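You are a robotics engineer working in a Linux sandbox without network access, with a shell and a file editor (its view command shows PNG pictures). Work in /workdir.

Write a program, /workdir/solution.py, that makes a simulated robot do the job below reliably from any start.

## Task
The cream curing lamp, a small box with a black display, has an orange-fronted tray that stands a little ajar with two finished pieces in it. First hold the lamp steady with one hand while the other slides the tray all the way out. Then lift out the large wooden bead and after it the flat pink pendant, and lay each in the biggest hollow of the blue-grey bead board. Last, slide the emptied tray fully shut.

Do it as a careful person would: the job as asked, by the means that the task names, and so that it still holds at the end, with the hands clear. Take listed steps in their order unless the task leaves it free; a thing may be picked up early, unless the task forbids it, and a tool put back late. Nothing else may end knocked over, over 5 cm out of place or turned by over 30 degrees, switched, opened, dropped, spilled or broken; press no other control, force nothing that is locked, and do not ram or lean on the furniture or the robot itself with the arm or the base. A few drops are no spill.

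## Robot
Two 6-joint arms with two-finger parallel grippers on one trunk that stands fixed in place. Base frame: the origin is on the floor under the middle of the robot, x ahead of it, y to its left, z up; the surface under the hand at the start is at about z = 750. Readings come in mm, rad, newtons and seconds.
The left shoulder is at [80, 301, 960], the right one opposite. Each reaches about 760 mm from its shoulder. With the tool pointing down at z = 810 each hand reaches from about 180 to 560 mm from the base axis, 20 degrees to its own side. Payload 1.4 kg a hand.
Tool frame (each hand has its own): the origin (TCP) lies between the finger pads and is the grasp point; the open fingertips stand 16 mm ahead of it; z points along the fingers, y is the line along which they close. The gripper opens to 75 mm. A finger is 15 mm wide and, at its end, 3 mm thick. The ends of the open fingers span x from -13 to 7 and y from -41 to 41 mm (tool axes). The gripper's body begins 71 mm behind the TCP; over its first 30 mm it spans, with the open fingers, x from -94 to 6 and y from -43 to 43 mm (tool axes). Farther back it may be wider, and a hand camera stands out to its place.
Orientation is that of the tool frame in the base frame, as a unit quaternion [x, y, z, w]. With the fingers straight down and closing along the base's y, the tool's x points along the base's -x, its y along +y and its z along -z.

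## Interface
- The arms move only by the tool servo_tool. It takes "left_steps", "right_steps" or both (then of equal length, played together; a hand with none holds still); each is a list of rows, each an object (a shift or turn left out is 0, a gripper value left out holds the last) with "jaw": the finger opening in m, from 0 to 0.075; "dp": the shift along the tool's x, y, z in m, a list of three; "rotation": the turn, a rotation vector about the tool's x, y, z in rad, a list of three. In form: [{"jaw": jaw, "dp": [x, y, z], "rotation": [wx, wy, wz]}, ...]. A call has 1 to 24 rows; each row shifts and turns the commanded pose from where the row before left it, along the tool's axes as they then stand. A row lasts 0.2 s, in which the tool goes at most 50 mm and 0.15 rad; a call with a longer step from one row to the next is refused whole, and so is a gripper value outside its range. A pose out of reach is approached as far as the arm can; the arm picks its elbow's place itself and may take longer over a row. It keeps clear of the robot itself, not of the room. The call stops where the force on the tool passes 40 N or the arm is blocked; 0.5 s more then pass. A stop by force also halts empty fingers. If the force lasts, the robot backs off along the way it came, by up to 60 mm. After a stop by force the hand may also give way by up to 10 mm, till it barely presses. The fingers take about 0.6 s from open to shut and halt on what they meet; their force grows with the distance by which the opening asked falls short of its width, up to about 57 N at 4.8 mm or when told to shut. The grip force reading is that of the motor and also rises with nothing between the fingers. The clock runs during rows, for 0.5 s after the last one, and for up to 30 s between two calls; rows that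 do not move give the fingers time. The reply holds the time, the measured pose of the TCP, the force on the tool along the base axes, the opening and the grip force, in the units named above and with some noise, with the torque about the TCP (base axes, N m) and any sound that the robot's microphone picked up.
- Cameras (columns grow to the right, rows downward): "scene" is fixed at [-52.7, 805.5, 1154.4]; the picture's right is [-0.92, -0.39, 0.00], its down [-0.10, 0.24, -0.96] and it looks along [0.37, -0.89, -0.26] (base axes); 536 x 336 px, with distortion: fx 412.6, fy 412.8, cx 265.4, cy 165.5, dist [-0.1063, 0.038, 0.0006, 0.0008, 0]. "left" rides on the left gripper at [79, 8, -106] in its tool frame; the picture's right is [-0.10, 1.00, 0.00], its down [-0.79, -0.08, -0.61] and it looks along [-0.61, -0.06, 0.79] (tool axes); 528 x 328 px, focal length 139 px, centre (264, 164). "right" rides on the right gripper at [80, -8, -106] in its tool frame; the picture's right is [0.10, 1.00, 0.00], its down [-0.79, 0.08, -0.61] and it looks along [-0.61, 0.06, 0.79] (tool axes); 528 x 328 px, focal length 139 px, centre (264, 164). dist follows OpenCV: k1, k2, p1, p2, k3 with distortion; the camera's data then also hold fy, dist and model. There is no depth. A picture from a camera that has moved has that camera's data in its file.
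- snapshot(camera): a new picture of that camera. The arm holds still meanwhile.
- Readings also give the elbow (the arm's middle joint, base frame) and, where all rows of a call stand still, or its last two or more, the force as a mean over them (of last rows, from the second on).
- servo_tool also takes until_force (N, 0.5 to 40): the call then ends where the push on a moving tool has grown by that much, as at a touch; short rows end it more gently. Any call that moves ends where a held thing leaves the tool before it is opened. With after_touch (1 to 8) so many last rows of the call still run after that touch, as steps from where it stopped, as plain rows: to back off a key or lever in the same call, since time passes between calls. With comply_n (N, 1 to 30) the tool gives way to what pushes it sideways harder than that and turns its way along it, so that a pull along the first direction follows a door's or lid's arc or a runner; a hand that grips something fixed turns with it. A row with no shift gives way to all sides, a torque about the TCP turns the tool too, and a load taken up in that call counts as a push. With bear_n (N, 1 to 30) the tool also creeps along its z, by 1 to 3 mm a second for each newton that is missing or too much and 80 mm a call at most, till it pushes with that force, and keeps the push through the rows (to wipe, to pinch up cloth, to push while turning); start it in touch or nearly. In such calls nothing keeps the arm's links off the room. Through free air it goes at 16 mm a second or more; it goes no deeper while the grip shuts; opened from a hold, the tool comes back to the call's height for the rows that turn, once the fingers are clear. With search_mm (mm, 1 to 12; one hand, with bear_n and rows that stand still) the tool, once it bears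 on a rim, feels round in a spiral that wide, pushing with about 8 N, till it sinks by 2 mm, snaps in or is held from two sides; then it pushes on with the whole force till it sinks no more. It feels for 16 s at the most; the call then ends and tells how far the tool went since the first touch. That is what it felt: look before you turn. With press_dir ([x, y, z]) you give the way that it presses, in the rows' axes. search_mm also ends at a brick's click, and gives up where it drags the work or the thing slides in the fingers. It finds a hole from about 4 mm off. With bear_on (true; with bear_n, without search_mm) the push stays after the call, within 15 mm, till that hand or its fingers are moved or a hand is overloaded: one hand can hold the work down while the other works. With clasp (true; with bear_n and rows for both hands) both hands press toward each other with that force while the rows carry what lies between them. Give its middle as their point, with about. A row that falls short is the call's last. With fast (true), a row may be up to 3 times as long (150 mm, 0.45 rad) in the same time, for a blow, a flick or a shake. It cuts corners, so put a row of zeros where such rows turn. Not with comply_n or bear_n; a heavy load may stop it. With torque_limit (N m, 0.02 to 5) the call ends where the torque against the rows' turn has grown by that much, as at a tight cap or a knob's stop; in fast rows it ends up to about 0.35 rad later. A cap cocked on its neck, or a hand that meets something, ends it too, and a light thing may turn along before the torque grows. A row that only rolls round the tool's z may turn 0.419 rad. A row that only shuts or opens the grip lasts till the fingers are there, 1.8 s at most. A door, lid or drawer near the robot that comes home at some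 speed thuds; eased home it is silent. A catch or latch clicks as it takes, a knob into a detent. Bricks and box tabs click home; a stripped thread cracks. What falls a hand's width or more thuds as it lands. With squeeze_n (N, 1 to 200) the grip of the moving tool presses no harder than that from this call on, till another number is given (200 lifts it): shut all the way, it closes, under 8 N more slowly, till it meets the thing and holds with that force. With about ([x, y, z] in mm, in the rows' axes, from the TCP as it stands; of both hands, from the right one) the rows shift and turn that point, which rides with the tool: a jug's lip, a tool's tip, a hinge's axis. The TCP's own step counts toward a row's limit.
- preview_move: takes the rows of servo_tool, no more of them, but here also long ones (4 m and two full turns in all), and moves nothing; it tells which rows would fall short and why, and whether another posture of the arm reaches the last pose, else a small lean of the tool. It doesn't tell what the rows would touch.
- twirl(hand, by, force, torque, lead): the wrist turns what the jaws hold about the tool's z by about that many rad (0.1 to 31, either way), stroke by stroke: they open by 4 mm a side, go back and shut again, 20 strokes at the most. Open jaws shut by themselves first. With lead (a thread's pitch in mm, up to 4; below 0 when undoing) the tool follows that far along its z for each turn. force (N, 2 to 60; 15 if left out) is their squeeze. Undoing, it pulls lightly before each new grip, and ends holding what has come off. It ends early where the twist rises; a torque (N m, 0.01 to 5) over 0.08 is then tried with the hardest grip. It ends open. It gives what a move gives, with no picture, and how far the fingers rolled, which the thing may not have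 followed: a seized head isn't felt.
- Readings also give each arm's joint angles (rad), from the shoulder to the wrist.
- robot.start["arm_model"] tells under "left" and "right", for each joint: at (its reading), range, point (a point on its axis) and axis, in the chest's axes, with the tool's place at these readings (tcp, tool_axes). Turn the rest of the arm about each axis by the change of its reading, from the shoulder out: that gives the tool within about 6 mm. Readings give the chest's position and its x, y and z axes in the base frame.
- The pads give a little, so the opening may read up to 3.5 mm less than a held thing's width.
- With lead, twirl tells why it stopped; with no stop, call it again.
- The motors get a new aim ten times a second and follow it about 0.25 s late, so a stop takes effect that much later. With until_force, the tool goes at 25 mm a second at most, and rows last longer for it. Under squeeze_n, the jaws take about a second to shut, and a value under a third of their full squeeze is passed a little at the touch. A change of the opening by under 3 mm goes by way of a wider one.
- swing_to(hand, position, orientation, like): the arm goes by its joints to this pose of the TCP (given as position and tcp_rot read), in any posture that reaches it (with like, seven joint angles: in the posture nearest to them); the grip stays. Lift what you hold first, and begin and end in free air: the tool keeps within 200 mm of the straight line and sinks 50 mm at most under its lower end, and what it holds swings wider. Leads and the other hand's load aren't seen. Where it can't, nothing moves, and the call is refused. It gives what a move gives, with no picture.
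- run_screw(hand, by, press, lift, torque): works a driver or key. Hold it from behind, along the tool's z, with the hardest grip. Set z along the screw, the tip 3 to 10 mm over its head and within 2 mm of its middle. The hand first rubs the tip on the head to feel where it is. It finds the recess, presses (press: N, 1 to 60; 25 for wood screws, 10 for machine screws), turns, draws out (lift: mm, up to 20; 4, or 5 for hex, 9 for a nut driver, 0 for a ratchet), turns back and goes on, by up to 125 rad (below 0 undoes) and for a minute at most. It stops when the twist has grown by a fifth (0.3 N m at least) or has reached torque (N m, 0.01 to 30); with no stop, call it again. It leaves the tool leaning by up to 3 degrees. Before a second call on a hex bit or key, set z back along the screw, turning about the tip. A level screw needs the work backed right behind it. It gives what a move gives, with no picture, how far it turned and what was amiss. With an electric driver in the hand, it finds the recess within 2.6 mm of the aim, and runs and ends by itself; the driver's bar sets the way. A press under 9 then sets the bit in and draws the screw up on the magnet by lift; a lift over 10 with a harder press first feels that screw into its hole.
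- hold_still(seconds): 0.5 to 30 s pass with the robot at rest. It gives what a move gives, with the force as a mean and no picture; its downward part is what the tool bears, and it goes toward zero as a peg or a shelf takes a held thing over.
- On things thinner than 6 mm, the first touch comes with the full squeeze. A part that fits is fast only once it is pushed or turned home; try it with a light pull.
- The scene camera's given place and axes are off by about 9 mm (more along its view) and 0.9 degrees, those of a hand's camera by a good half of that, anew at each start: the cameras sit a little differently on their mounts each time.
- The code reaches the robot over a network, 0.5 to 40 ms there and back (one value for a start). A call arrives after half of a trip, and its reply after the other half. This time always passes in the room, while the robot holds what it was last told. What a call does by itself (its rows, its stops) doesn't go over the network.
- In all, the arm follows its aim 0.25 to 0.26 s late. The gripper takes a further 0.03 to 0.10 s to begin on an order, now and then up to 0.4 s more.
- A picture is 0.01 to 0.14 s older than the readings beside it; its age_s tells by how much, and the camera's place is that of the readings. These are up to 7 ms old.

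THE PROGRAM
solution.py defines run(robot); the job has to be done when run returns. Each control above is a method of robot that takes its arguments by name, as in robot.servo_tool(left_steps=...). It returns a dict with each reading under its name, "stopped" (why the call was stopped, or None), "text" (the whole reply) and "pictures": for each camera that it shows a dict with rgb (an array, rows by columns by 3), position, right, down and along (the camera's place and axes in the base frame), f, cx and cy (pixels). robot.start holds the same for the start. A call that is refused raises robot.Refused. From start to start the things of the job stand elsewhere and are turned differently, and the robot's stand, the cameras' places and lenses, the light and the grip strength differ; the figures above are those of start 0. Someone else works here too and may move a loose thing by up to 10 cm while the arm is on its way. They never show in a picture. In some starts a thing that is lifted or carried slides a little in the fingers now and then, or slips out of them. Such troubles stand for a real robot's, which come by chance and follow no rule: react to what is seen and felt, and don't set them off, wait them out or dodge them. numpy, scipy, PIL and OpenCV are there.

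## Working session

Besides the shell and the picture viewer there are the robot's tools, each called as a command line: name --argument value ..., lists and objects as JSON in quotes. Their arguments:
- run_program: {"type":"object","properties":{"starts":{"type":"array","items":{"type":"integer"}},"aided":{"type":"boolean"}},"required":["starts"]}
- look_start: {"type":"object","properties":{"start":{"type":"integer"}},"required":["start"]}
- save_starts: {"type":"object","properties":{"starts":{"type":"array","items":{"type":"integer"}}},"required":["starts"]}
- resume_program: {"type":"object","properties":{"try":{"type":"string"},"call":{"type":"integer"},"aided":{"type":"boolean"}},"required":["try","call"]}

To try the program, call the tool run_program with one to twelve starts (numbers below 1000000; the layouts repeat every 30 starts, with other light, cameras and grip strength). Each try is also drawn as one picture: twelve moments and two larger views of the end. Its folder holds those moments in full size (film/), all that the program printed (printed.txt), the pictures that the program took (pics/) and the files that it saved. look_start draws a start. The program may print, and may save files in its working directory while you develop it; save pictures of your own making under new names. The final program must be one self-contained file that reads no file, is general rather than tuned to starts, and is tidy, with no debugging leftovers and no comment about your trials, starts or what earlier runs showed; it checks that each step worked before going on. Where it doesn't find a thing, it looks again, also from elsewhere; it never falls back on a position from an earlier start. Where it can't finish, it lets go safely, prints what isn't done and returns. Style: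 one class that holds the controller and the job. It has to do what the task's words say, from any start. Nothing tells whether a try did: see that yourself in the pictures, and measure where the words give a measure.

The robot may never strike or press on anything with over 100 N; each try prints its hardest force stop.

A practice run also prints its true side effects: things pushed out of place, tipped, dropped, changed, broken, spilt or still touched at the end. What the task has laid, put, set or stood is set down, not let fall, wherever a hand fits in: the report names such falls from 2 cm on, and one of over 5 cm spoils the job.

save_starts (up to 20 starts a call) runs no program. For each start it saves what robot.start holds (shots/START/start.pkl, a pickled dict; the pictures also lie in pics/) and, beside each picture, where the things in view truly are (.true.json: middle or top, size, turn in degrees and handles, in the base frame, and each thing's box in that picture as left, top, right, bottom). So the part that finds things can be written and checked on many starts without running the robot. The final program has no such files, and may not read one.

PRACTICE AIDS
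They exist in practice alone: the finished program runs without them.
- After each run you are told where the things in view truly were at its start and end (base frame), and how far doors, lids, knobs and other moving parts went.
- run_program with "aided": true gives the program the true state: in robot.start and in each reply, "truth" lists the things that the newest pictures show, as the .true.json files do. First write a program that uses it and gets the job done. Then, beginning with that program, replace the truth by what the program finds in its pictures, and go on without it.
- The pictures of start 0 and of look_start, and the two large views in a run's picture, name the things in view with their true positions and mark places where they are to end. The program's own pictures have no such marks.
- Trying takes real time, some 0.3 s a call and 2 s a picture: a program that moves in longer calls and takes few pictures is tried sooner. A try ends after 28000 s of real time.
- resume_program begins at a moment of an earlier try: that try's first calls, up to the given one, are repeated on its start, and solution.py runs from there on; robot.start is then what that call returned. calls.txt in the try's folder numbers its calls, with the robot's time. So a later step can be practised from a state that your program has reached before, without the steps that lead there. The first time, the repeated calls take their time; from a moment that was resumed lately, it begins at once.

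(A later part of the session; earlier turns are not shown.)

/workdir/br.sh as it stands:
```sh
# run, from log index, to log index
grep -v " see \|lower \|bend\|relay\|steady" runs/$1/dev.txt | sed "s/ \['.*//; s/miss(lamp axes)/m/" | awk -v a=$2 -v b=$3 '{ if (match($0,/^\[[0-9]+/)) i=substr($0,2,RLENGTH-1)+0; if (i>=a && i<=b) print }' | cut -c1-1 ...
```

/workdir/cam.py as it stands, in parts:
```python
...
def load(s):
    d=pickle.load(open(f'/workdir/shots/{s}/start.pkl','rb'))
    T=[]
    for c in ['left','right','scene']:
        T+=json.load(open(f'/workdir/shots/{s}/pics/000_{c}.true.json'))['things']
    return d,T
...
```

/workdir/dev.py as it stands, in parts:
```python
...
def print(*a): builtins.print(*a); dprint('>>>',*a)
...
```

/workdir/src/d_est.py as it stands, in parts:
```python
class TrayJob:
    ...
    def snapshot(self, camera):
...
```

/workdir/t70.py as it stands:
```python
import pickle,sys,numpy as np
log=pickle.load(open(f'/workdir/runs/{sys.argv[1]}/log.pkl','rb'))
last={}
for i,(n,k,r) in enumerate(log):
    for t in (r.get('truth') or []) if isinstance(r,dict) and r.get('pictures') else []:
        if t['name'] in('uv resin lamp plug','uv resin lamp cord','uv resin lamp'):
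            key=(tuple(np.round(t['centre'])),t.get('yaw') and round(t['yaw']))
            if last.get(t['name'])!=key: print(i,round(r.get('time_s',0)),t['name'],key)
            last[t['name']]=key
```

run_program --starts '[327,314,302,307,318,319,328,324,303,316]' --aided true

```text
start 327: the program ran to its end; ended at 426 s after 206 calls; force stops 0; side effects: uv lamp plug tipped; picture: runs/052_start327/film.png
truly, at the start (base frame, mm): uv resin lamp middle [322.0, -11.0, 790.0], turned 153.0 degrees; uv lamp tray middle [341.0, 27.0, 768.0], slid to 20.0 (shut 0.0, open 95.0); large wooden bead middle [361.0, 17.0, 771.0], turned 153.0 degrees; near bead board big well top [274.0, -395.0, 754.0], turned -180.0 degrees; resin pendant middle [325.0, 29.0, 766.0], turned 153.0 degrees; uv lamp start key middle [300.0, 34.0, 829.0], slid to -0.0 (shut 0.0, open 2.0); uv resin lamp plug middle [281.0, -137.0, 771.0], turned -134.0 degrees; uv resin lamp cord middle [303.0, -133.0, 770.0]; white triangle scoop middle [368.0, -307.0, 770.0], turned 26.0 degrees; near bead board middle [274.0, -350.0, 757.0], turned -180.0 degrees; clear elastic spool middle [175.0, -332.0, 770.0], turned 180.0 degrees; metal bangle middle [555.0, -117.0, 753.0], turned -135.0 degrees; resin pendant middle [613.0, -41.0, 752.0], turned -105.0 degrees; cleaner start key middle [660.0, -224.0, 801.0], slid to -0.0 (shut 0.0, open 2.0)
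truly, at the end (base frame, mm): uv resin lamp middle [322.0, -10.0, 790.0], turned 153.0 degrees; uv lamp tray middle [332.0, 9.0, 768.0], slid to -0.0 (shut 0.0, open 95.0); large wooden bead middle [296.0, -396.0, 761.0], turned 90.0 degrees; near bead board big well top [274.0, -395.0, 754.0], turned -180.0 degrees; resin pendant middle [253.0, -394.0, 756.0], turned 128.0 degrees; near bead board middle [274.0, -350.0, 757.0], turned -180.0 degrees; clear elastic spool middle [175.0, -332.0, 770.0], turned 180.0 degrees; pouch drawstring middle [211.0, -540.0, 753.0]; white triangle scoop middle [368.0, -307.0, 770.0], turned 26.0 degrees; hair claw jaw middle [142.0, -532.0, 767.0], turned to -0.0 degrees (shut 0.0, open 38.0); orange segment hair claw middle [144.0, -530.0, 757.0], turned -135.0 degrees; cotton drawstring pouch middle [143.0, -543.0, 752.0], its own corners [[133.0, -467.0, 756.0], [65.0, -538.0, 756.0], [144.0, -616.0, 750.0], [211.0, -557.0, 752.0]], 100% lying open; pouch drawstring middle [124.0, -614.0, 752.0]; long steel tweezers middle [530.0, -531.0, 780.0], turned 2.0 degrees; brown bead strand middle [177.0, -673.0, 760.0]; lid middle [21.0, -622.0, 815.0], turned -135.0 degrees
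truly, parts that move: uv lamp tray slides from 0 (shut) to 95 (open) mm: 20 at the start, -0 to 95 on the way, -0 at the end; uv lamp start key slides from 0 (shut) to 2 (open) mm: -0 at the start, -0 to -0 on the way, -0 at the end; cleaner start key slides from 0 (shut) to 2 (open) mm: -0 at the start, -0 to -0 on the way, -0 at the end; tweezer arm turns from 0 (shut) to 8 (open) degrees: -0 at the start, -0 to -0 on the way, -0 at the end; hair claw jaw turns from 0 (shut) to 38 (open) degrees: -0 at the start, -0 to -0 on the way, -0 at the end; dial turns from 0 (shut) to 355 (open) degrees: 0 at the start, 0 to 0 on the way, 0 at the end; cleaner lid turns from 0 (shut) to 102 (open) degrees: -0 at the start, -0 to -0 on the way, -0 at the end
The job is done.

start 314: the program ran to its end; ended at 416 s after 195 calls; force stops 0; side effects: none; picture: runs/052_start314/film.png
truly, at the start (base frame, mm): uv resin lamp middle [535.0, 115.0, 790.0], turned -59.0 degrees; uv lamp tray middle [499.0, 93.0, 768.0], slid to 20.0 (shut 0.0, open 95.0); large wooden bead middle [488.0, 112.0, 771.0], turned -59.0 degrees; near bead board big well top [630.0, -165.0, 754.0], turned -126.0 degrees; resin pendant middle [511.0, 83.0, 766.0], turned -59.0 degrees; hair claw jaw middle [425.0, -320.0, 767.0], turned to -0.0 degrees (shut 0.0, open 38.0); clear elastic spool middle [521.0, -207.0, 770.0], turned -126.0 degrees; lid middle [304.0, -410.0, 815.0], turned -135.0 degrees; orange segment hair claw middle [427.0, -318.0, 757.0], turned -135.0 degrees; cotton drawstring pouch middle [426.0, -331.0, 752.0], its own corners [[416.0, -254.0, 756.0], [348.0, -325.0, 756.0], [427.0, -404.0, 750.0], [494.0, -344.0, 752.0]], 100% lying open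; uv lamp start key middle [530.0, 65.0, 829.0], slid to -0.0 (shut 0.0, open 2.0); jar of blue pony beads middle [304.0, -410.0, 784.0], turned -135.0 degrees; pouch drawstring middle [494.0, -328.0, 753.0]; near bead board middle [594.0, -138.0, 757.0], turned -126.0 degrees; pouch drawstring middle [407.0, -401.0, 752.0]; lid middle [251.0, -463.0, 815.0], turned -135.0 degrees
truly, at the end (base frame, mm): uv resin lamp middle [536.0, 115.0, 790.0], turned -59.0 degrees; uv lamp tray middle [517.0, 104.0, 768.0], slid to -0.0 (shut 0.0, open 95.0); large wooden bead middle [611.0, -189.0, 761.0], turned -72.0 degrees; near bead board big well top [630.0, -164.0, 754.0], turned -126.0 degrees; resin pendant middle [634.0, -153.0, 756.0], turned -91.0 degrees; lid middle [251.0, -463.0, 815.0], turned -135.0 degrees; lid middle [304.0, -410.0, 815.0], turned -135.0 degrees; jar of lilac round beads middle [251.0, -463.0, 784.0], turned -135.0 degrees; jar of blue pony beads middle [304.0, -410.0, 784.0], turned -135.0 degrees; teaspoon middle [318.0, -481.0, 757.0], turned -131.0 degrees; kitchen scale middle [184.0, -629.0, 759.0], turned -135.0 degrees; kitchen scale tare button middle [84.0, -607.0, 769.0], slid to -0.0 (shut 0.0, open 2.0); hair claw jaw middle [425.0, -320.0, 767.0], turned to -0.0 degrees (shut 0.0, open 38.0); cotton drawstring pouch middle [426.0, -331.0, 752.0], its own corners [[416.0, -254.0, 756.0], [348.0, -325.0, 756.0], [427.0, -404.0, 750.0], [494.0, -344.0, 752.0]], 100% lying open; orange segment hair claw middle [427.0, -318.0, 757.0], turned -135.0 degrees; jade bead strand middle [431.0, -616.0, 760.0]
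truly, parts that move: uv lamp tray slides from 0 (shut) to 95 (open) mm: 20 at the start, -0 to 95 on the way, -0 at the end; hair claw jaw turns from 0 (shut) to 38 (open) degrees: -0 at the start, -0 to -0 on the way, -0 at the end; uv lamp start key slides from 0 (shut) to 2 (open) mm: -0 at the start, -0 to -0 on the way, -0 at the end; tweezer arm turns from 0 (shut) to 8 (open) degrees: -0 at the start, -0 to -0 on the way, -0 at the end; kitchen scale tare button slides from 0 (shut) to 2 (open) mm: -0 at the start, -0 to -0 on the way, -0 at the end
The job is done.

start 302: the program ran to its end; ended at 505 s after 255 calls; force stops 0; side effects: none; picture: runs/052_start302/film.png
truly, at the start (base frame, mm): uv resin lamp middle [336.0, 67.0, 790.0], turned -148.0 degrees; uv lamp tray middle [314.0, 102.0, 768.0], slid to 20.0 (shut 0.0, open 95.0); large wooden bead middle [332.0, 114.0, 771.0], turned -148.0 degrees; near bead board big well top [518.0, -226.0, 754.0], turned -162.0 degrees; resin pendant middle [304.0, 90.0, 766.0], turned -148.0 degrees; uv lamp start key middle [286.0, 71.0, 829.0], slid to -0.0 (shut 0.0, open 2.0); uv resin lamp plug middle [412.0, -35.0, 771.0], turned -79.0 degrees; uv resin lamp cord middle [417.0, -22.0, 775.0]; clear elastic spool middle [405.0, -196.0, 770.0], turned -163.0 degrees; near bead board middle [504.0, -183.0, 757.0], turned -162.0 degrees; metal bangle middle [575.0, 210.0, 753.0], turned -90.0 degrees; white triangle scoop middle [581.0, -114.0, 770.0], turned 44.0 degrees; resin pendant middle [563.0, 304.0, 752.0], turned -60.0 degrees; resin pendant middle [573.0, 339.0, 752.0], turned -85.0 degrees
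truly, at the end (base frame, mm): uv resin lamp middle [336.0, 67.0, 790.0], turned -148.0 degrees; uv lamp tray middle [324.0, 85.0, 768.0], slid to -0.0 (shut 0.0, open 95.0); large wooden bead middle [502.0, -232.0, 761.0], turned -14.0 degrees; near bead board big well top [518.0, -226.0, 754.0], turned -162.0 degrees; resin pendant middle [547.0, -218.0, 756.0], turned -128.0 degrees; clear elastic spool middle [405.0, -196.0, 770.0], turned -163.0 degrees; lid middle [555.0, -525.0, 815.0], turned -90.0 degrees; jar of blue pony beads middle [555.0, -525.0, 784.0], turned -90.0 degrees; lid middle [555.0, -600.0, 815.0], turned -90.0 degrees; hair claw jaw middle [576.0, -376.0, 767.0], turned to -0.0 degrees (shut 0.0, open 38.0); uv lamp start key middle [286.0, 71.0, 829.0], slid to -0.0 (shut 0.0, open 2.0); orange segment hair claw middle [577.0, -373.0, 757.0], turned -90.0 degrees; cotton drawstring pouch middle [585.0, -383.0, 752.0], its own corners [[524.0, -336.0, 756.0], [526.0, -434.0, 756.0], [637.0, -434.0, 750.0], [642.0, -345.0, 752.0]], 100% lying open; jar of lilac round beads middle [555.0, -600.0, 784.0], turned -90.0 degrees; near bead board middle [504.0, -183.0, 757.0], turned -162.0 degrees; resin pendant middle [573.0, 339.0, 752.0], turned -85.0 degrees
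truly, parts that move: uv lamp tray slides from 0 (shut) to 95 (open) mm: 20 at the start, -0 to 95 on the way, -0 at the end; uv lamp start key slides from 0 (shut) to 2 (open) mm: -0 at the start, -0 to -0 on the way, -0 at the end; dial turns from 0 (shut) to 355 (open) degrees: 0 at the start, 0 to 0 on the way, 0 at the end; hair claw jaw turns from 0 (shut) to 38 (open) degrees: -0 at the start, -0 to -0 on the way, -0 at the end; cleaner lid turns from 0 (shut) to 102 (open) degrees: -0 at the start, -0 to -0 on the way, -0 at the end; cleaner start key slides from 0 (shut) to 2 (open) mm: -0 at the start, -0 to -0 on the way, -0 at the end
Trouble: the bead is no longer where it was.
The job is done.

start 307: the program ran to its end; ended at 463 s after 225 calls; force stops 0; side effects: none; picture: runs/052_start307/film.png
truly, at the start (base frame, mm): uv resin lamp middle [556.0, 127.0, 790.0], turned -127.0 degrees; uv lamp tray middle [522.0, 153.0, 768.0], slid to 20.0 (shut 0.0, open 95.0); large wooden bead middle [535.0, 170.0, 771.0], turned -127.0 degrees; near bead board big well top [614.0, -147.0, 754.0], turned -135.0 degrees; resin pendant middle [517.0, 138.0, 766.0], turned -127.0 degrees; uv lamp start key middle [508.0, 113.0, 829.0], slid to -0.0 (shut 0.0, open 2.0); hair claw jaw middle [425.0, -249.0, 767.0], turned to -0.0 degrees (shut 0.0, open 38.0); clear elastic spool middle [500.0, -173.0, 770.0], turned -135.0 degrees; orange segment hair claw middle [427.0, -247.0, 757.0], turned -135.0 degrees; cotton drawstring pouch middle [426.0, -260.0, 752.0], its own corners [[416.0, -184.0, 756.0], [348.0, -255.0, 756.0], [427.0, -333.0, 750.0], [494.0, -274.0, 752.0]], 100% lying open; lid middle [304.0, -339.0, 815.0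], turned -135.0 degrees; jar of blue pony beads middle [304.0, -339.0, 784.0], turned -135.0 degrees; pouch drawstring middle [494.0, -257.0, 753.0]; near bead board middle [582.0, -116.0, 757.0], turned -135.0 degrees; pouch drawstring middle [407.0, -331.0, 752.0]; lid middle [251.0, -392.0, 815.0], turned -135.0 degrees
truly, at the end (base frame, mm): uv resin lamp middle [556.0, 127.0, 790.0], turned -127.0 degrees; uv lamp tray middle [538.0, 140.0, 768.0], slid to -0.0 (shut 0.0, open 95.0); large wooden bead middle [589.0, -169.0, 761.0], turned 118.0 degrees; near bead board big well top [614.0, -147.0, 754.0], turned -135.0 degrees; resin pendant middle [618.0, -137.0, 756.0], turned -86.0 degrees; lid middle [251.0, -392.0, 815.0], turned -135.0 degrees; lid middle [304.0, -339.0, 815.0], turned -135.0 degrees; jar of lilac round beads middle [251.0, -392.0, 784.0], turned -135.0 degrees; jar of blue pony beads middle [304.0, -339.0, 784.0], turned -135.0 degrees; teaspoon middle [318.0, -410.0, 757.0], turned -131.0 degrees; kitchen scale middle [184.0, -559.0, 759.0], turned -135.0 degrees; kitchen scale tare button middle [84.0, -537.0, 769.0], slid to -0.0 (shut 0.0, open 2.0); pouch drawstring middle [407.0, -331.0, 752.0]; lid middle [368.0, -658.0, 815.0], turned -135.0 degrees; brown bead strand middle [460.0, -390.0, 760.0]; jade bead strand middle [431.0, -545.0, 760.0]
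truly, parts that move: uv lamp tray slides from 0 (shut) to 95 (open) mm: 20 at the start, -0 to 95 on the way, -0 at the end; uv lamp start key slides from 0 (shut) to 2 (open) mm: -0 at the start, -0 to -0 on the way, -0 at the end; hair claw jaw turns from 0 (shut) to 38 (open) degrees: -0 at the start, -0 to -0 on the way, -0 at the end; tweezer arm turns from 0 (shut) to 8 (open) degrees: -0 at the start, -0 to -0 on the way, -0 at the end; cleaner start key slides from 0 (shut) to 2 (open) mm: -0 at the start, -0 to -0 on the way, -0 at the end; press ram slides from -1 (shut) to 19 (open) mm: 0 at the start, 0 to 0 on the way, 0 at the end; press lever turns from 0 (shut) to 76 (open) degrees: -0 at the start, -0 to -0 on the way, -0 at the end; kitchen scale tare button slides from 0 (shut) to 2 (open) mm: -0 at the start, -0 to -0 on the way, -0 at the end
Trouble: the lamp is no longer where it was.
The job is done.

start 318: the program ran to its end; ended at 342 s after 169 calls; force stops 0; side effects: none; picture: runs/052_start318/film.png
truly, at the start (base frame, mm): uv resin lamp middle [570.0, 93.0, 790.0], turned -77.0 degrees; uv lamp tray middle [529.0, 84.0, 768.0], slid to 20.0 (shut 0.0, open 95.0); large wooden bead middle [524.0, 106.0, 771.0], turned -77.0 degrees; near bead board big well top [412.0, -178.0, 754.0], turned 72.0 degrees; resin pendant middle [537.0, 71.0, 766.0], turned -77.0 degrees; clear elastic spool middle [503.0, -104.0, 770.0], turned 71.0 degrees; near bead board middle [455.0, -192.0, 757.0], turned 72.0 degrees; uv lamp start key middle [549.0, 48.0, 829.0], slid to -0.0 (shut 0.0, open 2.0); white triangle scoop middle [466.0, -294.0, 770.0], turned -82.0 degrees; hair claw jaw middle [354.0, -390.0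, 767.0], turned to -0.0 degrees (shut 0.0, open 38.0); orange segment hair claw middle [356.0, -389.0, 757.0], turned -135.0 degrees; cotton drawstring pouch middle [355.0, -402.0, 752.0], its own corners [[345.0, -325.0, 756.0], [277.0, -396.0, 756.0], [356.0, -475.0, 750.0], [423.0, -415.0, 752.0]], 100% lying open; pouch drawstring middle [423.0, -399.0, 753.0]; uv resin lamp cord middle [664.0, 180.0, 769.0]; pouch drawstring middle [336.0, -472.0, 752.0]; jar of blue pony beads middle [233.0, -481.0, 784.0], turned -135.0 degrees
truly, at the end (base frame, mm): uv resin lamp middle [570.0, 93.0, 790.0], turned -77.0 degrees; uv lamp tray middle [549.0, 89.0, 768.0], slid to 0.0 (shut 0.0, open 95.0); large wooden bead middle [405.0, -199.0, 761.0], turned -164.0 degrees; near bead board big well top [412.0, -178.0, 754.0], turned 72.0 degrees; resin pendant middle [420.0, -161.0, 756.0], turned -97.0 degrees; lid middle [233.0, -481.0, 815.0], turned -135.0 degrees; lid middle [180.0, -534.0, 815.0], turned -135.0 degrees; jar of blue pony beads middle [233.0, -481.0, 784.0], turned -135.0 degrees; jar of lilac round beads middle [180.0, -534.0, 784.0], turned -135.0 degrees; hair claw jaw middle [354.0, -390.0, 767.0], turned to -0.0 degrees (shut 0.0, open 38.0); pouch drawstring middle [336.0, -472.0, 752.0]; cotton drawstring pouch middle [355.0, -402.0, 752.0], its own corners [[345.0, -325.0, 756.0], [277.0, -396.0, 756.0], [356.0, -475.0, 750.0], [423.0, -415.0, 752.0]], 100% lying open; orange segment hair claw middle [356.0, -389.0, 757.0], turned -135.0 degrees; teaspoon middle [247.0, -552.0, 757.0], turned -131.0 degrees; white triangle scoop middle [466.0, -294.0, 770.0], turned -82.0 degrees; ash pearl box middle [407.0, -636.0, 769.0], turned -134.0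 degrees
truly, parts that move: uv lamp tray slides from 0 (shut) to 95 (open) mm: 20 at the start, -0 to 95 on the way, 0 at the end; uv lamp start key slides from 0 (shut) to 2 (open) mm: -0 at the start, -0 to -0 on the way, -0 at the end; hair claw jaw turns from 0 (shut) to 38 (open) degrees: -0 at the start, -0 to -0 on the way, -0 at the end; cleaner start key slides from 0 (shut) to 2 (open) mm: -0 at the start, -0 to -0 on the way, -0 at the end
The job is done.

start 319: the program ran to its end; ended at 328 s after 155 calls; force stops 0; side effects: none; picture: runs/052_start319/film.png
truly, at the start (base frame, mm): uv resin lamp middle [534.0, 114.0, 790.0], turned -89.0 degrees; uv lamp tray middle [492.0, 113.0, 768.0], slid to 20.0 (shut 0.0, open 95.0); large wooden bead middle [492.0, 135.0, 771.0], turned -89.0 degrees; near bead board big well top [458.0, -164.0, 754.0], turned 40.0 degrees; resin pendant middle [497.0, 98.0, 766.0], turned -89.0 degrees; white triangle scoop middle [442.0, -292.0, 770.0], turned -114.0 degrees; near bead board middle [487.0, -199.0, 757.0], turned 40.0 degrees; hair claw jaw middle [354.0, -390.0, 767.0], turned to -0.0 degrees (shut 0.0, open 38.0); orange segment hair claw middle [356.0, -389.0, 757.0], turned -135.0 degrees; cotton drawstring pouch middle [355.0, -402.0, 752.0], its own corners [[345.0, -325.0, 756.0], [277.0, -396.0, 756.0], [356.0, -475.0, 750.0], [423.0, -415.0, 752.0]], 100% lying open; clear elastic spool middle [574.0, -150.0, 770.0], turned 40.0 degrees; lid middle [233.0, -481.0, 815.0], turned -135.0 degrees; uv resin lamp cord middle [659.0, 180.0, 770.0]
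truly, at the end (base frame, mm): uv resin lamp middle [534.0, 114.0, 790.0], turned -89.0 degrees; uv lamp tray middle [512.0, 113.0, 768.0], slid to -0.0 (shut 0.0, open 95.0); large wooden bead middle [434.0, -185.0, 761.0], turned -163.0 degrees; near bead board big well top [458.0, -164.0, 754.0], turned 40.0 degrees; resin pendant middle [468.0, -164.0, 756.0], turned -98.0 degrees; lid middle [233.0, -481.0, 815.0], turned -135.0 degrees; lid middle [180.0, -534.0, 815.0], turned -135.0 degrees; jar of blue pony beads middle [233.0, -481.0, 784.0], turned -135.0 degrees; hair claw jaw middle [354.0, -390.0, 767.0], turned to -0.0 degrees (shut 0.0, open 38.0); jar of lilac round beads middle [180.0, -534.0, 784.0], turned -135.0 degrees; pouch drawstring middle [336.0, -472.0, 752.0]; cotton drawstring pouch middle [355.0, -402.0, 752.0], its own corners [[345.0, -325.0, 756.0], [277.0, -396.0, 756.0], [356.0, -475.0, 750.0], [423.0, -415.0, 752.0]], 100% lying open; orange segment hair claw middle [356.0, -389.0, 757.0], turned -135.0 degrees; teaspoon middle [247.0, -552.0, 757.0], turned -131.0 degrees; white triangle scoop middle [442.0, -292.0, 770.0], turned -114.0 degrees; ash pearl box middle [407.0, -636.0, 769.0], turned -134.0 degrees
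truly, parts that move: uv lamp tray slides from 0 (shut) to 95 (open) mm: 20 at the start, -0 to 95 on the way, -0 at the end; hair claw jaw turns from 0 (shut) to 38 (open) degrees: -0 at the start, -0 to -0 on the way, -0 at the end; uv lamp start key slides from 0 (shut) to 2 (open) mm: -0 at the start, -0 to -0 on the way, -0 at the end; cleaner start key slides from 0 (shut) to 2 (open) mm: -0 at the start, -0 to -0 on the way, -0 at the end; tweezer arm turns from 0 (shut) to 8 (open) degrees: -0 at the start, -0 to -0 on the way, -0 at the end
The job is done.

start 328: the program ran to its end; ended at 328 s after 155 calls; force stops 0; side effects: none; picture: runs/052_start328/film.png
truly, at the start (base frame, mm): uv resin lamp middle [551.0, 69.0, 790.0], turned -111.0 degrees; uv lamp tray middle [512.0, 84.0, 768.0], slid to 20.0 (shut 0.0, open 95.0); large wooden bead middle [520.0, 104.0, 771.0], turned -111.0 degrees; near bead board big well top [464.0, -188.0, 754.0], turned -49.0 degrees; resin pendant middle [511.0, 68.0, 766.0], turned -111.0 degrees; white triangle scoop middle [337.0, -174.0, 770.0], turned 157.0 degrees; near bead board middle [431.0, -217.0, 757.0], turned -49.0 degrees; uv lamp start key middle [509.0, 42.0, 829.0], slid to -0.0 (shut 0.0, open 2.0); clear elastic spool middle [482.0, -303.0, 770.0], turned -49.0 degrees; hair claw jaw middle [354.0, -390.0, 767.0], turned to -0.0 degrees (shut 0.0, open 38.0); orange segment hair claw middle [356.0, -389.0, 757.0], turned -135.0 degrees; cotton drawstring pouch middle [355.0, -402.0, 752.0], its own corners [[345.0, -325.0, 756.0], [277.0, -396.0, 756.0], [356.0, -475.0, 750.0], [423.0, -415.0, 752.0]], 100% lying open; lid middle [233.0, -481.0, 815.0],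 turned -135.0 degrees
truly, at the end (base frame, mm): uv resin lamp middle [551.0, 69.0, 790.0], turned -111.0 degrees; uv lamp tray middle [530.0, 76.0, 768.0], slid to -0.0 (shut 0.0, open 95.0); large wooden bead middle [443.0, -165.0, 761.0], turned -49.0 degrees; near bead board big well top [464.0, -188.0, 754.0], turned -49.0 degrees; resin pendant middle [477.0, -204.0, 756.0], turned -96.0 degrees; lid middle [233.0, -481.0, 815.0], turned -135.0 degrees; jar of blue pony beads middle [233.0, -481.0, 784.0], turned -135.0 degrees; lid middle [180.0, -534.0, 815.0], turned -135.0 degrees; hair claw jaw middle [354.0, -390.0, 767.0], turned to -0.0 degrees (shut 0.0, open 38.0); cotton drawstring pouch middle [355.0, -402.0, 752.0], its own corners [[345.0, -325.0, 756.0], [277.0, -396.0, 756.0], [356.0, -475.0, 750.0], [423.0, -415.0, 752.0]], 100% lying open; pouch drawstring middle [336.0, -472.0, 752.0]; jar of lilac round beads middle [180.0, -534.0, 784.0], turned -135.0 degrees; teaspoon middle [247.0, -552.0, 757.0], turned -131.0 degrees; clear elastic spool middle [482.0, -303.0, 770.0], turned -49.0 degrees; white triangle scoop middle [337.0, -174.0, 770.0], turned 157.0 degrees; near bead board middle [431.0, -217.0, 757.0], turned -49.0 degrees
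truly, parts that move: uv lamp tray slides from 0 (shut) to 95 (open) mm: 20 at the start, -0 to 95 on the way, -0 at the end; uv lamp start key slides from 0 (shut) to 2 (open) mm: -0 at the start, -0 to -0 on the way, -0 at the end; hair claw jaw turns from 0 (shut) to 38 (open) degrees: -0 at the start, -0 to -0 on the way, -0 at the end; tweezer arm turns from 0 (shut) to 8 (open) degrees: -0 at the start, -0 to -0 on the way, -0 at the end; cleaner start key slides from 0 (shut) to 2 (open) mm: -0 at the start, -0 to -0 on the way, -0 at the end; cleaner lid turns from 0 (shut) to 102 (open) degrees: -0 at the start, -0 to -0 on the way, -0 at the end
The job is done.

start 324: the program ran to its end; ended at 286 s after 155 calls; force stops 0; side effects: none; picture: runs/052_start324/film.png
truly, at the start (base frame, mm): uv resin lamp middle [312.0, 141.0, 790.0], turned -179.0 degrees; uv lamp tray middle [311.0, 183.0, 768.0], slid to 19.8 (shut 0.0, open 95.0); large wooden bead middle [333.0, 183.0, 771.0], turned -179.0 degrees; near bead board big well top [372.0, -129.0, 754.0], turned 106.0 degrees; resin pendant middle [296.0, 177.0, 766.0], turned -179.0 degrees; resin pendant middle [463.0, 355.0, 752.0], turned -60.0 degrees; resin pendant middle [473.0, 389.0, 752.0], turned -85.0 degrees; uv lamp start key middle [271.0, 170.0, 829.0], slid to -0.0 (shut 0.0, open 2.0); clear elastic spool middle [406.0, -18.0, 770.0], turned 105.0 degrees; metal bangle middle [475.0, 260.0, 753.0], turned -90.0 degrees; uv resin lamp plug middle [413.0, 91.0, 779.0], turned -98.0 degrees; uv resin lamp cord middle [393.0, 71.0, 762.0]; near bead board middle [415.0, -117.0, 757.0], turned 106.0 degrees; finger ring middle [619.0, 484.0, 760.0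], turned -50.0 degrees; dial middle [460.0, 670.0, 798.0], turned to 0.0 degrees (shut 0.0, open 355.0); ring dish middle [620.0, 500.0, 762.0], turned -90.0 degrees
truly, at the end (base frame, mm): uv resin lamp middle [313.0, 141.0, 790.0], turned -178.0 degrees; uv lamp tray middle [312.0, 163.0, 768.0], slid to -0.0 (shut 0.0, open 95.0); large wooden bead middle [362.0, -100.0, 761.0], turned 127.0 degrees; near bead board big well top [372.0, -130.0, 754.0], turned 106.0 degrees; resin pendant middle [380.0, -139.0, 756.0], turned -122.0 degrees; lid middle [455.0, -475.0, 815.0], turned -90.0 degrees; uv lamp start key middle [272.0, 170.0, 829.0], slid to -0.0 (shut 0.0, open 2.0); lid middle [455.0, -550.0, 815.0], turned -90.0 degrees; jar of blue pony beads middle [455.0, -475.0, 784.0], turned -90.0 degrees; resin pendant middle [463.0, 355.0, 752.0], turned -60.0 degrees; resin pendant middle [473.0, 389.0, 752.0], turned -85.0 degrees; jar of lilac round beads middle [455.0, -550.0, 784.0], turned -90.0 degrees; hair claw jaw middle [476.0, -326.0, 767.0], turned to -0.0 degrees (shut 0.0, open 38.0); orange segment hair claw middle [477.0, -323.0, 757.0], turned -90.0 degrees; cotton drawstring pouch middle [485.0, -333.0, 752.0], its own corners [[424.0, -286.0, 756.0], [426.0, -384.0, 756.0], [537.0, -384.0, 750.0], [542.0, -295.0, 752.0]], 100% lying open; metal bangle middle [475.0, 260.0, 753.0], turned -90.0 degrees
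truly, parts that move: uv lamp tray slides from 0 (shut) to 95 (open) mm: 19.8 at the start, -0 to 95 on the way, -0 at the end; uv lamp start key slides from 0 (shut) to 2 (open) mm: -0 at the start, -0 to -0 on the way, -0 at the end; dial turns from 0 (shut) to 355 (open) degrees: 0 at the start, 0 to 0 on the way, 0 at the end; hair claw jaw turns from 0 (shut) to 38 (open) degrees: -0 at the start, -0 to -0 on the way, -0 at the end; cleaner start key slides from 0 (shut) to 2 (open) mm: -0 at the start, -0 to -0 on the way, -0 at the end
The job is done.

start 303: the program ran to its end; ended at 314 s after 162 calls; force stops 0; side effects: none; picture: runs/052_start303/film.png
truly, at the start (base frame, mm): uv resin lamp middle [364.0, 181.0, 790.0], turned -177.0 degrees; uv lamp tray middle [362.0, 223.0, 768.0], slid to 20.0 (shut 0.0, open 95.0); large wooden bead middle [384.0, 223.0, 771.0], turned -178.0 degrees; near bead board big well top [557.0, -36.0, 754.0], turned -52.0 degrees; resin pendant middle [347.0, 217.0, 766.0], turned -178.0 degrees; uv lamp start key middle [322.0, 209.0, 829.0], slid to -0.0 (shut 0.0, open 2.0); white triangle scoop middle [431.0, -15.0, 770.0], turned 154.0 degrees; uv resin lamp cord middle [447.0, 113.0, 763.0]; resin pendant middle [563.0, 404.0, 752.0], turned -60.0 degrees; uv resin lamp plug middle [467.0, 134.0, 780.0], turned -95.0 degrees; resin pendant middle [573.0, 439.0, 752.0], turned -85.0 degrees; metal bangle middle [575.0, 310.0, 753.0], turned -90.0 degrees; near bead board middle [522.0, -63.0, 757.0], turned -52.0 degrees; clear elastic spool middle [568.0, -152.0, 770.0], turned -53.0 degrees; dial middle [560.0, 720.0, 798.0], turned to 0.0 degrees (shut 0.0, open 355.0);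 finger ring middle [719.0, 534.0, 760.0], turned -50.0 degrees
truly, at the end (base frame, mm): uv resin lamp middle [364.0, 181.0, 790.0], turned -177.0 degrees; uv lamp tray middle [363.0, 203.0, 768.0], slid to -0.0 (shut 0.0, open 95.0); large wooden bead middle [539.0, -15.0, 761.0], turned 138.0 degrees; near bead board big well top [558.0, -36.0, 754.0], turned -52.0 degrees; resin pendant middle [564.0, -51.0, 756.0], turned -144.0 degrees; uv lamp start key middle [323.0, 209.0, 829.0], slid to -0.0 (shut 0.0, open 2.0); lid middle [555.0, -425.0, 815.0], turned -90.0 degrees; lid middle [555.0, -500.0, 815.0], turned -90.0 degrees; jar of blue pony beads middle [555.0, -425.0, 784.0], turned -90.0 degrees; jar of lilac round beads middle [555.0, -500.0, 784.0], turned -90.0 degrees; resin pendant middle [563.0, 404.0, 752.0], turned -60.0 degrees; resin pendant middle [573.0, 439.0, 752.0], turned -85.0 degrees; uv resin lamp plug middle [468.0, 133.0, 781.0], turned -97.0 degrees; hair claw jaw middle [576.0, -276.0, 767.0], turned to -0.0 degrees (shut 0.0, open 38.0); metal bangle middle [575.0, 310.0, 753.0], turned -90.0 degrees; orange segment hair claw middle [577.0, -273.0, 757.0], turned -90.0 degrees
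truly, parts that move: uv lamp tray slides from 0 (shut) to 95 (open) mm: 20 at the start, -0 to 95 on the way, -0 at the end; uv lamp start key slides from 0 (shut) to 2 (open) mm: -0 at the start, -0 to -0 on the way, -0 at the end; dial turns from 0 (shut) to 355 (open) degrees: 0 at the start, 0 to 0 on the way, 0 at the end; hair claw jaw turns from 0 (shut) to 38 (open) degrees: -0 at the start, -0 to -0 on the way, -0 at the end; tweezer arm turns from 0 (shut) to 8 (open) degrees: -0 at the start, -0 to -0 on the way, -0 at the end; cleaner start key slides from 0 (shut) to 2 (open) mm: -0 at the start, -0 to -0 on the way, -0 at the end
The job is done.

start 316: the program ran to its end; ended at 367 s after 168 calls; force stops 0; side effects: none; picture: runs/052_start316/film.png
truly, at the start (base frame, mm): uv resin lamp middle [569.0, 121.0, 790.0], turned -87.0 degrees; uv lamp tray middle [527.0, 119.0, 768.0], slid to 20.0 (shut 0.0, open 95.0); large wooden bead middle [526.0, 141.0, 771.0], turned -87.0 degrees; near bead board big well top [462.0, -266.0, 754.0], turned 129.0 degrees; resin pendant middle [533.0, 104.0, 766.0], turned -87.0 degrees; clear elastic spool middle [448.0, -150.0, 770.0], turned 129.0 degrees; uv lamp start key middle [541.0, 80.0, 829.0], slid to -0.0 (shut 0.0, open 2.0); near bead board middle [496.0, -237.0, 757.0], turned 129.0 degrees; hair claw jaw middle [425.0, -390.0, 767.0], turned to -0.0 degrees (shut 0.0, open 38.0); orange segment hair claw middle [427.0, -389.0, 757.0], turned -135.0 degrees; cotton drawstring pouch middle [426.0, -402.0, 752.0], its own corners [[416.0, -325.0, 756.0], [348.0, -396.0, 756.0], [427.0, -475.0, 750.0], [494.0, -415.0, 752.0]], 100% lying open; white triangle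 scoop middle [589.0, -283.0, 770.0], turned -24.0 degrees; lid middle [304.0, -481.0, 815.0], turned -135.0 degrees; jar of blue pony beads middle [304.0, -481.0, 784.0], turned -135.0 degrees; uv resin lamp cord middle [709.0, 169.0, 770.0]; pouch drawstring middle [407.0, -472.0, 752.0]
truly, at the end (base frame, mm): uv resin lamp middle [569.0, 121.0, 790.0], turned -87.0 degrees; uv lamp tray middle [547.0, 120.0, 768.0], slid to -0.0 (shut 0.0, open 95.0); large wooden bead middle [444.0, -252.0, 761.0], turned -161.0 degrees; near bead board big well top [462.0, -266.0, 754.0], turned 129.0 degrees; resin pendant middle [473.0, -283.0, 756.0], turned -99.0 degrees; lid middle [304.0, -481.0, 815.0], turned -135.0 degrees; lid middle [251.0, -534.0, 815.0], turned -135.0 degrees; jar of blue pony beads middle [304.0, -481.0, 784.0], turned -135.0 degrees; jar of lilac round beads middle [251.0, -534.0, 784.0], turned -135.0 degrees; teaspoon middle [318.0, -551.0, 757.0], turned -131.0 degrees; hair claw jaw middle [425.0, -390.0, 767.0], turned to -0.0 degrees (shut 0.0, open 38.0); cotton drawstring pouch middle [426.0, -402.0, 752.0], its own corners [[416.0, -325.0, 756.0], [348.0, -396.0, 756.0], [427.0, -475.0, 750.0], [494.0, -415.0, 752.0]], 100% lying open; orange segment hair claw middle [427.0, -389.0, 757.0], turned -135.0 degrees; kitchen scale middle [184.0, -700.0, 759.0], turned -135.0 degrees; kitchen scale tare button middle [84.0, -678.0, 769.0], slid to -0.0 (shut 0.0, open 2.0); ash pearl box middle [478.0, -636.0, 769.0], turned -134.0 degrees
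truly, parts that move: uv lamp tray slides from 0 (shut) to 95 (open) mm: 20 at the start, -0 to 95 on the way, -0 at the end; uv lamp start key slides from 0 (shut) to 2 (open) mm: -0 at the start, -0 to -0 on the way, -0 at the end; hair claw jaw turns from 0 (shut) to 38 (open) degrees: -0 at the start, -0 to -0 on the way, -0 at the end; tweezer arm turns from 0 (shut) to 8 (open) degrees: -0 at the start, -0 to -0 on the way, -0 at the end; kitchen scale tare button slides from 0 (shut) to 2 (open) mm: -0 at the start, -0 to -0 on the way, -0 at the end
The job is done.
```

```bash
cd /workdir && python3 t70.py 052_start327; grep -v "relay \|piece \|bend" runs/052_start327/dev.txt | sed "s/miss(lamp axes)/m/" | cut -c1-130
```

```text
0 0 uv resin lamp ((np.float64(322.0), np.float64(-11.0), np.float64(790.0)), 153)
0 0 uv resin lamp plug ((np.float64(281.0), np.float64(-137.0), np.float64(771.0)), -134)
0 0 uv resin lamp cord ((np.float64(303.0), np.float64(-133.0), np.float64(770.0)), None)
102 0 uv resin lamp ((np.float64(322.0), np.float64(-10.0), np.float64(790.0)), 153)
210 0 uv resin lamp plug ((np.float64(283.0), np.float64(-96.0), np.float64(774.0)), 134)
210 0 uv resin lamp cord ((np.float64(302.0), np.float64(-134.0), np.float64(762.0)), None)
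[0 t0] see scene lamp OK 0.73/64/0.93/d0 trav 20.8 20.0
[1 t0] see right lamp OK 0.06/5/-0.28/d1 0.60/52/0.95/d5 trav 22.1 20.0
[2 t0] see left lamp OK 0.65/57/0.94/d1 trav 21.7 20.0
[3 t0] see scene board OK 0.92/77/0.58/d0
[4 t0] see right board OK 0.90/80/0.58/d3
[5 t0] see left board OK 0.79/74/0.50/d5
[11 t11] see right board OK 0.91/78/0.60/d8
[15 t18] see right lamp OK 0.93/82/0.94/d12 trav 20.3 20.0
[20 t32] see left lamp OK 0.97/85/0.93/d9 trav 19.5 20.0
[23 t35] see left lamp OK 0.93/81/0.95/d7 trav 21.0 20.0
[24 t35] plan 0.5 left [ 2.4  7.7  3.1  0.  -0.1 -0. ] [15.1 43.  94.6] 0.2
[29 t54] see right lamp OK 0.93/82/0.72/d2 trav 19.7 20.0
[33 t60] hold right m [ 0.  -0.3  1.6] F [ 1.6  2.8 11.9] slant 10.7 w 0.0
[36 t64] see left lamp OK 0.93/62/0.89/d4 trav 20.3 20.0
[39 t65] see left lamp OK 0.88/52/0.81/d1 trav 20.6 20.0
[42 t68] hook left m [ 1.8  0.7 -1.3] F [0.6 0.4 1.6] slant 4.5 w 40.0
[44 t71] under way left m [ 0.2 -2.9  1.6] F [-3.9  1.  -1.7] slant 4.9 w 40.0
[47 t77] leaned left m [-0.1  3.4 -0.4] F [1.8 3.5 0.1] slant 5.7 w 40.0
[55 t94] see left lamp OK 0.93/82/0.92/d4 trav 94.4 95.0
[59 t99] see left lamp OK 0.97/83/0.90/d3 trav 95.1 95.0
[60 t99] see left board -- 0.00/0/0.00/d0
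[65 t106] see left lamp OK 0.91/69/0.00/d3 trav 96.7 95.0
[66 t106] carry left 2.2 1.3 0.5 [470. -60.   0.]
[68 t110] see left lamp OK 0.74/52/0.00/d10 trav 95.5 95.0
[70 t110] steady right 0.6 [ 4.9 45.2 94.4] 0.3
[72 t116] see right lamp OK 0.92/81/0.93/d3 trav 97.0 95.0
[76 t120] hold right m [-1.3 -0.3  1.2] F [-0.2  2.   8.5] slant 14.8 w 0.0
[78 t120] see left lamp OK 0.76/54/0.00/d6 trav 95.8 95.0
[81 t122] see left lamp -- 0.69/20/0.00/d14g trav None 95.0
[88 t128] lower left m [-1.3 -0.  -2.9] F [-0.1 -0.2  1.8] slant 28.6 w 35.0
[90 t129] pick left m [-0.9 -1.5 -3.4] F [-4.  -0.   0.3] slant 28.6 w 35.0
[92 t131] gripped left m [-1.4 -0.6 -2.2] F [ 1.2 -0.  -0.2] slant 28.6 w 17.9
[106 t156] lower left m [-2.3 -0.6 -2.5] F [ 2.3 -0.8  1.5] slant 22.9 w 17.9
[108 t157] lay left m [-2.6 -0.6 -2.5] F [ 7.9 -1.4  0.4] slant 22.9 w 17.9
[115 t169] see left lamp -- 0.83/20/0.00/d1 trav None 95.0
[116 t169] see left board OK 0.80/33/0.00/d1
[119 t169] carry right 1.1 0.9 0.3 []
[131 t192] lower right m [-1.8 -0.8 -1.5] F [1.7 2.4 1.4] slant 17.2 w 35.0
[133 t193] pick right m [-1.2 -0.8 -1.1] F [-0.7 -2.5 -0. ] slant 17.2 w 35.0
[135 t195] gripped right m [-1.5 -1.3 -0. ] F [-1.8 -3.5  1.2] slant 17.2 w 18.2
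[140 t204] see right board OK 0.93/72/0.64/d5
[144 t206] see right board OK 0.74/52/0.59/d12
[149 t211] lower right m [ 1.5  0.2 -1.6] F [2.7 0.  3.9] slant 17.2 w 18.2
[151 t212] lower right m [ 1.1  0.5 -1.3] F [2.1 1.3 6. ] slant 17.2 w 18.2
[153 t213] lower right m [ 0.7 -0.9 -0.8] F [ 3.3 -0.1  4.8] slant 17.2 w 18.2
[155 t214] lay right m [ 1.7 -0.4 -1.4] F [ 3.4 -0.2  1.4] slant 17.2 w 18.2
[161 t222] see right lamp -- 0.00/0/0.00/d0 trav None 95.0
[162 t222] see right board OK 0.92/69/0.63/d4
[168 t229] see left lamp -- 0.54/32/0.00/d3 trav None 95.0
[169 t229] see left board -- 0.00/0/0.00/d0
[175 t240] see left lamp OK 0.97/72/0.94/d2 trav 94.3 95.0
[176 t240] carry left 2.8 1.2 0.3 [500.   0.   0.]
[178 t246] see left lamp OK 0.93/41/0.00/d5 trav 95.4 95.0
[180 t246] steady right 0.5 [-12.1  45.3  94.6] 0.3
[182 t252] see right lamp OK 0.92/80/0.92/d4 trav 96.1 95.0
[186 t261] hold right m [-0.   0.7  0.8] F [-1.6  0.8  8.6] slant 13.5 w 0.0
[188 t261] see left lamp OK 0.93/41/0.00/d3 trav 95.4 95.0
[191 t263] see left lamp -- 0.67/16/0.00/d3 trav None 95.0
[196 t269] lower left m [-2.3 -1.1 -0. ] F [ 1.9 -0.2  1.6] slant 17.2 w 43.1
[198 t270] pick left m [-2.8 -0.3 -0. ] F [ 3.5 -0.3  1.2] slant 17.2 w 43.1
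[200 t272] gripped left m [-3.   0.4 -0.1] F [ 2.2  0.1 -0.2] slant 17.2 w 25.8
[214 t299] lower left m [ 0.7  1.8 -2.8] F [-0.9  0.9  1.9] slant 17.2 w 25.8
[216 t300] lower left m [-1.  -0.6  0.8] F [2.8 0.5 2.3] slant 17.2 w 25.8
[218 t301] lay left m [-0.4  0.6  0.7] F [ 4.6 -0.5 -0.1] slant 17.2 w 25.8
[226 t315] see left lamp OK 0.82/24/0.00/d5 trav 96.4 95.0
[227 t315] see left board -- 1.00/7/0.00/d1
[230 t315] carry right 1.3 0.7 0.3 []
[246 t343] lower right m [-1.6  0.4  0.2] F [-1.2 -0.8  1.9] slant 17.2 w 43.4
[248 t343] pick right m [-0.4  0.4  0.3] F [-1.6 -3.4  1.3] slant 17.2 w 43.4
[250 t345] gripped right m [-2.1  1.3  1. ] F [-2.1 -4.9  0.2] slant 17.2 w 25.5
[256 t357] see right board OK 0.93/66/0.61/d2
[260 t359] see right board OK 0.79/53/0.61/d3
[265 t364] lower right m [ 1.2  0.9 -1.5] F [0.6 0.1 3.2] slant 11.5 w 25.5
[267 t365] lower right m [ 1.3  0.4 -0.4] F [-0.  -1.8  5.3] slant 11.5 w 25.5
[269 t366] lay right m [ 1.1  0.7 -0.2] F [ 2.7 -1.1  4.1] slant 11.5 w 25.5
[275 t373] see right lamp -- 0.00/0/0.00/d0 trav None 95.0
[276 t373] see right board OK 0.93/65/0.63/d2
[283 t383] see left lamp OK 0.95/83/0.92/d2 trav 94.9 95.0
[284 t383] shut plan 0.5 left [-19.6  41.8  -3.1   0.1  -0.3   0.    0.1]
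[284 t383] shut plan 10.8 right [35.9 40.3  0.1 -0.1  0.1 -0.1 -0.3]
[286 t387] see left lamp OK 0.81/71/0.89/d6 trav 95.6 95.0
[290 t396] front left m [ 0.6  1.2 -0.9] F [ 0.1 -0.3  2.7] slant 16.1 w 0.0
[294 t405] leaned left m [ 0.4 -2.7 -0.5] F [ 4.8 -1.9  1.8] slant 19.6 w 0.0
[300 t414] see left lamp OK 0.96/84/0.94/d2 trav 0.0 -0.0
[304 t421] see right lamp -- 0.00/0/0.00/d0 trav None -0.0
[305 t421] see right board OK 0.91/66/0.57/d1
[310 t423] see right lamp -- 0.00/0/0.00/d0 trav None -0.0
[311 t423] see right board OK 0.93/78/0.57/d3
>>> The job is done.
```

```bash
cd /workdir && cat > t72.py <<'E'
import pickle,sys,numpy as np
log=pickle.load(open(f'/workdir/runs/{sys.argv[1]}/log.pkl','rb'))
c=-1
for i,(n,k,r) in enumerate(log):
    if n not in('state','note','piece'): c+=1
    else: continue
    if r.get('pictures'):
        o=[(t['name'][-4:],np.round(t['centre'],1).tolist(),t.get('yaw')) for t in r.get('truth') or [] if t['name'] in('uv resin lamp plug','uv resin lamp cord')]
        if o: print(i,'call',c,o)
E
python3 t72.py 052_start327; python3 -c "
import pickle
log=pickle.load(open('/workdir/runs/052_start327/log.pkl','rb'))
print([t for t in log[0][2]['truth'] if 'plug' in t['name'] or 'cord' in t['name']])"; sed -n 45,140p runs/052_start327/calls.txt | cut -c1-60 | paste - - -
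```

```text
0 call 0 [('plug', [281.0, -137.0, 771.0], -134.0), ('cord', [303.0, -133.0, 770.0], None)]
11 call 5 [('plug', [281.0, -137.0, 771.0], -134.0), ('cord', [303.0, -133.0, 770.0], None)]
15 call 8 [('plug', [281.0, -137.0, 771.0], -134.0), ('cord', [303.0, -133.0, 770.0], None)]
20 call 12 [('cord', [303.0, -133.0, 770.0], None), ('plug', [281.0, -137.0, 771.0], -134.0)]
23 call 14 [('plug', [281.0, -137.0, 771.0], -134.0), ('cord', [303.0, -133.0, 770.0], None)]
29 call 19 [('plug', [281.0, -137.0, 771.0], -134.0), ('cord', [303.0, -133.0, 770.0], None)]
36 call 24 [('plug', [281.0, -137.0, 771.0], -134.0), ('cord', [303.0, -133.0, 770.0], None)]
39 call 26 [('plug', [281.0, -137.0, 771.0], -134.0), ('cord', [303.0, -133.0, 770.0], None)]
55 call 38 [('cord', [303.0, -133.0, 770.0], None), ('plug', [281.0, -137.0, 771.0], -134.0)]
59 call 41 [('cord', [303.0, -133.0, 770.0], None), ('plug', [281.0, -137.0, 771.0], -134.0)]
65 call 43 [('cord', [303.0, -133.0, 770.0], None), ('plug', [281.0, -137.0, 771.0], -134.0)]
68 call 45 [('cord', [303.0, -133.0, 770.0], None), ('plug', [281.0, -137.0, 771.0], -134.0)]
72 call 47 [('plug', [281.0, -137.0, 771.0], -134.0), ('cord', [303.0, -133.0, 770.0], None)]
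78 call 51 [('plug', [281.0, -137.0, 771.0], -134.0), ('cord', [303.0, -133.0, 770.0], None)]
81 call 53 [('plug', [281.0, -137.0, 771.0], -134.0), ('cord', [303.0, -133.0, 770.0], None)]
102 call 69 [('cord', [303.0, -133.0, 770.0], None), ('plug', [281.0, -137.0, 771.0], -134.0)]
115 call 79 [('cord', [303.0, -133.0, 770.0], None), ('plug', [281.0, -137.0, 771.0], -134.0)]
123 call 83 [('cord', [303.0, -133.0, 770.0], None), ('plug', [281.0, -137.0, 771.0], -134.0)]
126 call 85 [('cord', [303.0, -133.0, 770.0], None), ('plug', [281.0, -137.0, 771.0], -134.0)]
140 call 95 [('plug', [281.0, -137.0, 771.0], -134.0), ('cord', [303.0, -133.0, 770.0], None)]
144 call 97 [('plug', [281.0, -137.0, 771.0], -134.0), ('cord', [303.0, -133.0, 770.0], None)]
168 call 111 [('cord', [303.0, -133.0, 770.0], None)]
175 call 114 [('cord', [303.0, -133.0, 770.0], None), ('plug', [281.0, -137.0, 771.0], -134.0)]
178 call 116 [('cord', [303.0, -133.0, 770.0], None), ('plug', [281.0, -137.0, 771.0], -134.0)]
182 call 118 [('plug', [281.0, -137.0, 771.0], -134.0), ('cord', [303.0, -133.0, 770.0], None)]
188 call 122 [('cord', [303.0, -133.0, 770.0], None), ('plug', [281.0, -137.0, 771.0], -134.0)]
191 call 124 [('cord', [303.0, -133.0, 770.0], None), ('plug', [281.0, -137.0, 771.0], -134.0)]
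210 call 138 [('plug', [283.0, -96.0, 774.0], 134.0), ('cord', [302.0, -134.0, 762.0], None)]
226 call 150 [('plug', [283.0, -96.0, 774.0], 134.0), ('cord', [302.0, -134.0, 762.0], None)]
235 call 155 [('plug', [283.0, -96.0, 774.0], 134.0), ('cord', [302.0, -134.0, 762.0], None)]
239 call 158 [('plug', [283.0, -96.0, 774.0], 134.0), ('cord', [302.0, -134.0, 762.0], None)]
256 call 171 [('cord', [302.0, -134.0, 762.0], None), ('plug', [283.0, -96.0, 774.0], 134.0)]
260 call 173 [('cord', [302.0, -134.0, 762.0], None), ('plug', [283.0, -96.0, 774.0], 134.0)]
283 call 187 [('plug', [283.0, -96.0, 774.0], 134.0), ('cord', [302.0, -134.0, 762.0], None)]
286 call 189 [('plug', [283.0, -96.0, 774.0], 134.0)]
300 call 200 [('plug', [283.0, -96.0, 774.0], 134.0), ('cord', [302.0, -134.0, 762.0], None)]
304 call 203 [('cord', [302.0, -134.0, 762.0], None)]
[{'name': 'uv resin lamp plug', 'centre': [281.0, -137.0, 771.0], 'size': [36.0, 40.0, 43.0], 'yaw': -134.0, 'tilt': 1, 'foot_top_z': [750.0, 793.0]}, {'name': 'uv resin lamp cord', 'centre': [303.0, -133.0, 770.0], 'corners': [[333.0, -118.0, 754.0], [320.0, -79.0, 768.0], [257.0, -122.0, 787.0], [278.0, -162.0, 784.0]], 'top_z': 795.0}]
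45 109.8 s snapshot	46 115.7 s servo_tool	47 115.7 s snapshot
48 117.1 s servo_tool	49 118.2 s servo_tool	50 120.4 s servo_tool
51 120.4 s snapshot	52 122.4 s servo_tool	53 122.5 s snapshot
54 123.9 s servo_tool	55 124.7 s servo_tool	56 125.4 s servo_tool
57 126.6 s servo_tool	58 128.3 s servo_tool	59 129.1 s servo_tool
60 131.0 s servo_tool	61 132.6 s servo_tool	62 134.7 s servo_tool
63 136.9 s servo_tool	64 142.2 s servo_tool	65 143.1 s servo_tool
66 147.3 s servo_tool	67 149.4 s servo_tool	68 151.5 s hold_still
69 151.5 s snapshot	70 152.9 s servo_tool	71 154.5 s servo_tool
72 156.2 s servo_tool	73 157.0 s servo_tool	74 158.3 s servo_tool
75 159.7 s servo_tool	76 162.2 s servo_tool	77 167.4 s servo_tool
78 169.4 s hold_still	79 169.5 s snapshot	80 175.8 s servo_tool
81 180.0 s servo_tool	82 184.3 s servo_tool	83 184.4 s snapshot
84 186.6 s servo_tool	85 186.7 s snapshot	86 188.1 s servo_tool
87 188.8 s servo_tool	88 190.2 s servo_tool	89 191.9 s servo_tool
90 192.7 s servo_tool	91 194.6 s servo_tool	92 196.4 s servo_tool
93 198.9 s servo_tool	94 204.1 s servo_tool	95 204.2 s snapshot
96 206.3 s servo_tool	97 206.3 s snapshot	98 207.9 s servo_tool
99 209.4 s servo_tool	100 211.4 s servo_tool	101 212.3 s servo_tool
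102 213.3 s servo_tool	103 214.0 s servo_tool	104 215.0 s servo_tool
105 216.5 s servo_tool	106 218.9 s servo_tool	107 221.9 s servo_tool
108 221.9 s snapshot	109 224.7 s servo_tool	110 228.9 s servo_tool
111 228.9 s snapshot	112 238.1 s servo_tool	113 240.1 s hold_still
114 240.1 s snapshot	115 246.3 s servo_tool	116 246.4 s snapshot
117 251.9 s servo_tool	118 251.9 s snapshot	119 257.3 s servo_tool
120 258.4 s servo_tool	121 260.6 s servo_tool	122 260.6 s snapshot
123 262.9 s servo_tool	124 262.9 s snapshot	125 264.9 s servo_tool
126 267.1 s servo_tool	127 268.9 s servo_tool	128 269.6 s servo_tool
129 271.7 s servo_tool	130 273.4 s servo_tool	131 275.6 s servo_tool
132 277.7 s servo_tool	133 282.9 s servo_tool	134 288.6 s servo_tool
135 289.6 s servo_tool	136 292.1 s servo_tool	137 294.1 s hold_still
138 294.2 s snapshot	139 295.6 s servo_tool	140 297.1 s servo_tool
```

```bash
cd /workdir && cat > solution.py <<'E'
def run(robot):
    for c in ("left","right","scene"):
        r=robot.snapshot(camera=c)
        print(c,[(t['name'],t['centre'],t.get('yaw'),t.get('tilt')) for t in r['truth'] if 'plug' in t['name'] or t['name']=='uv resin lamp'])
E
```

```text
(no output)
```

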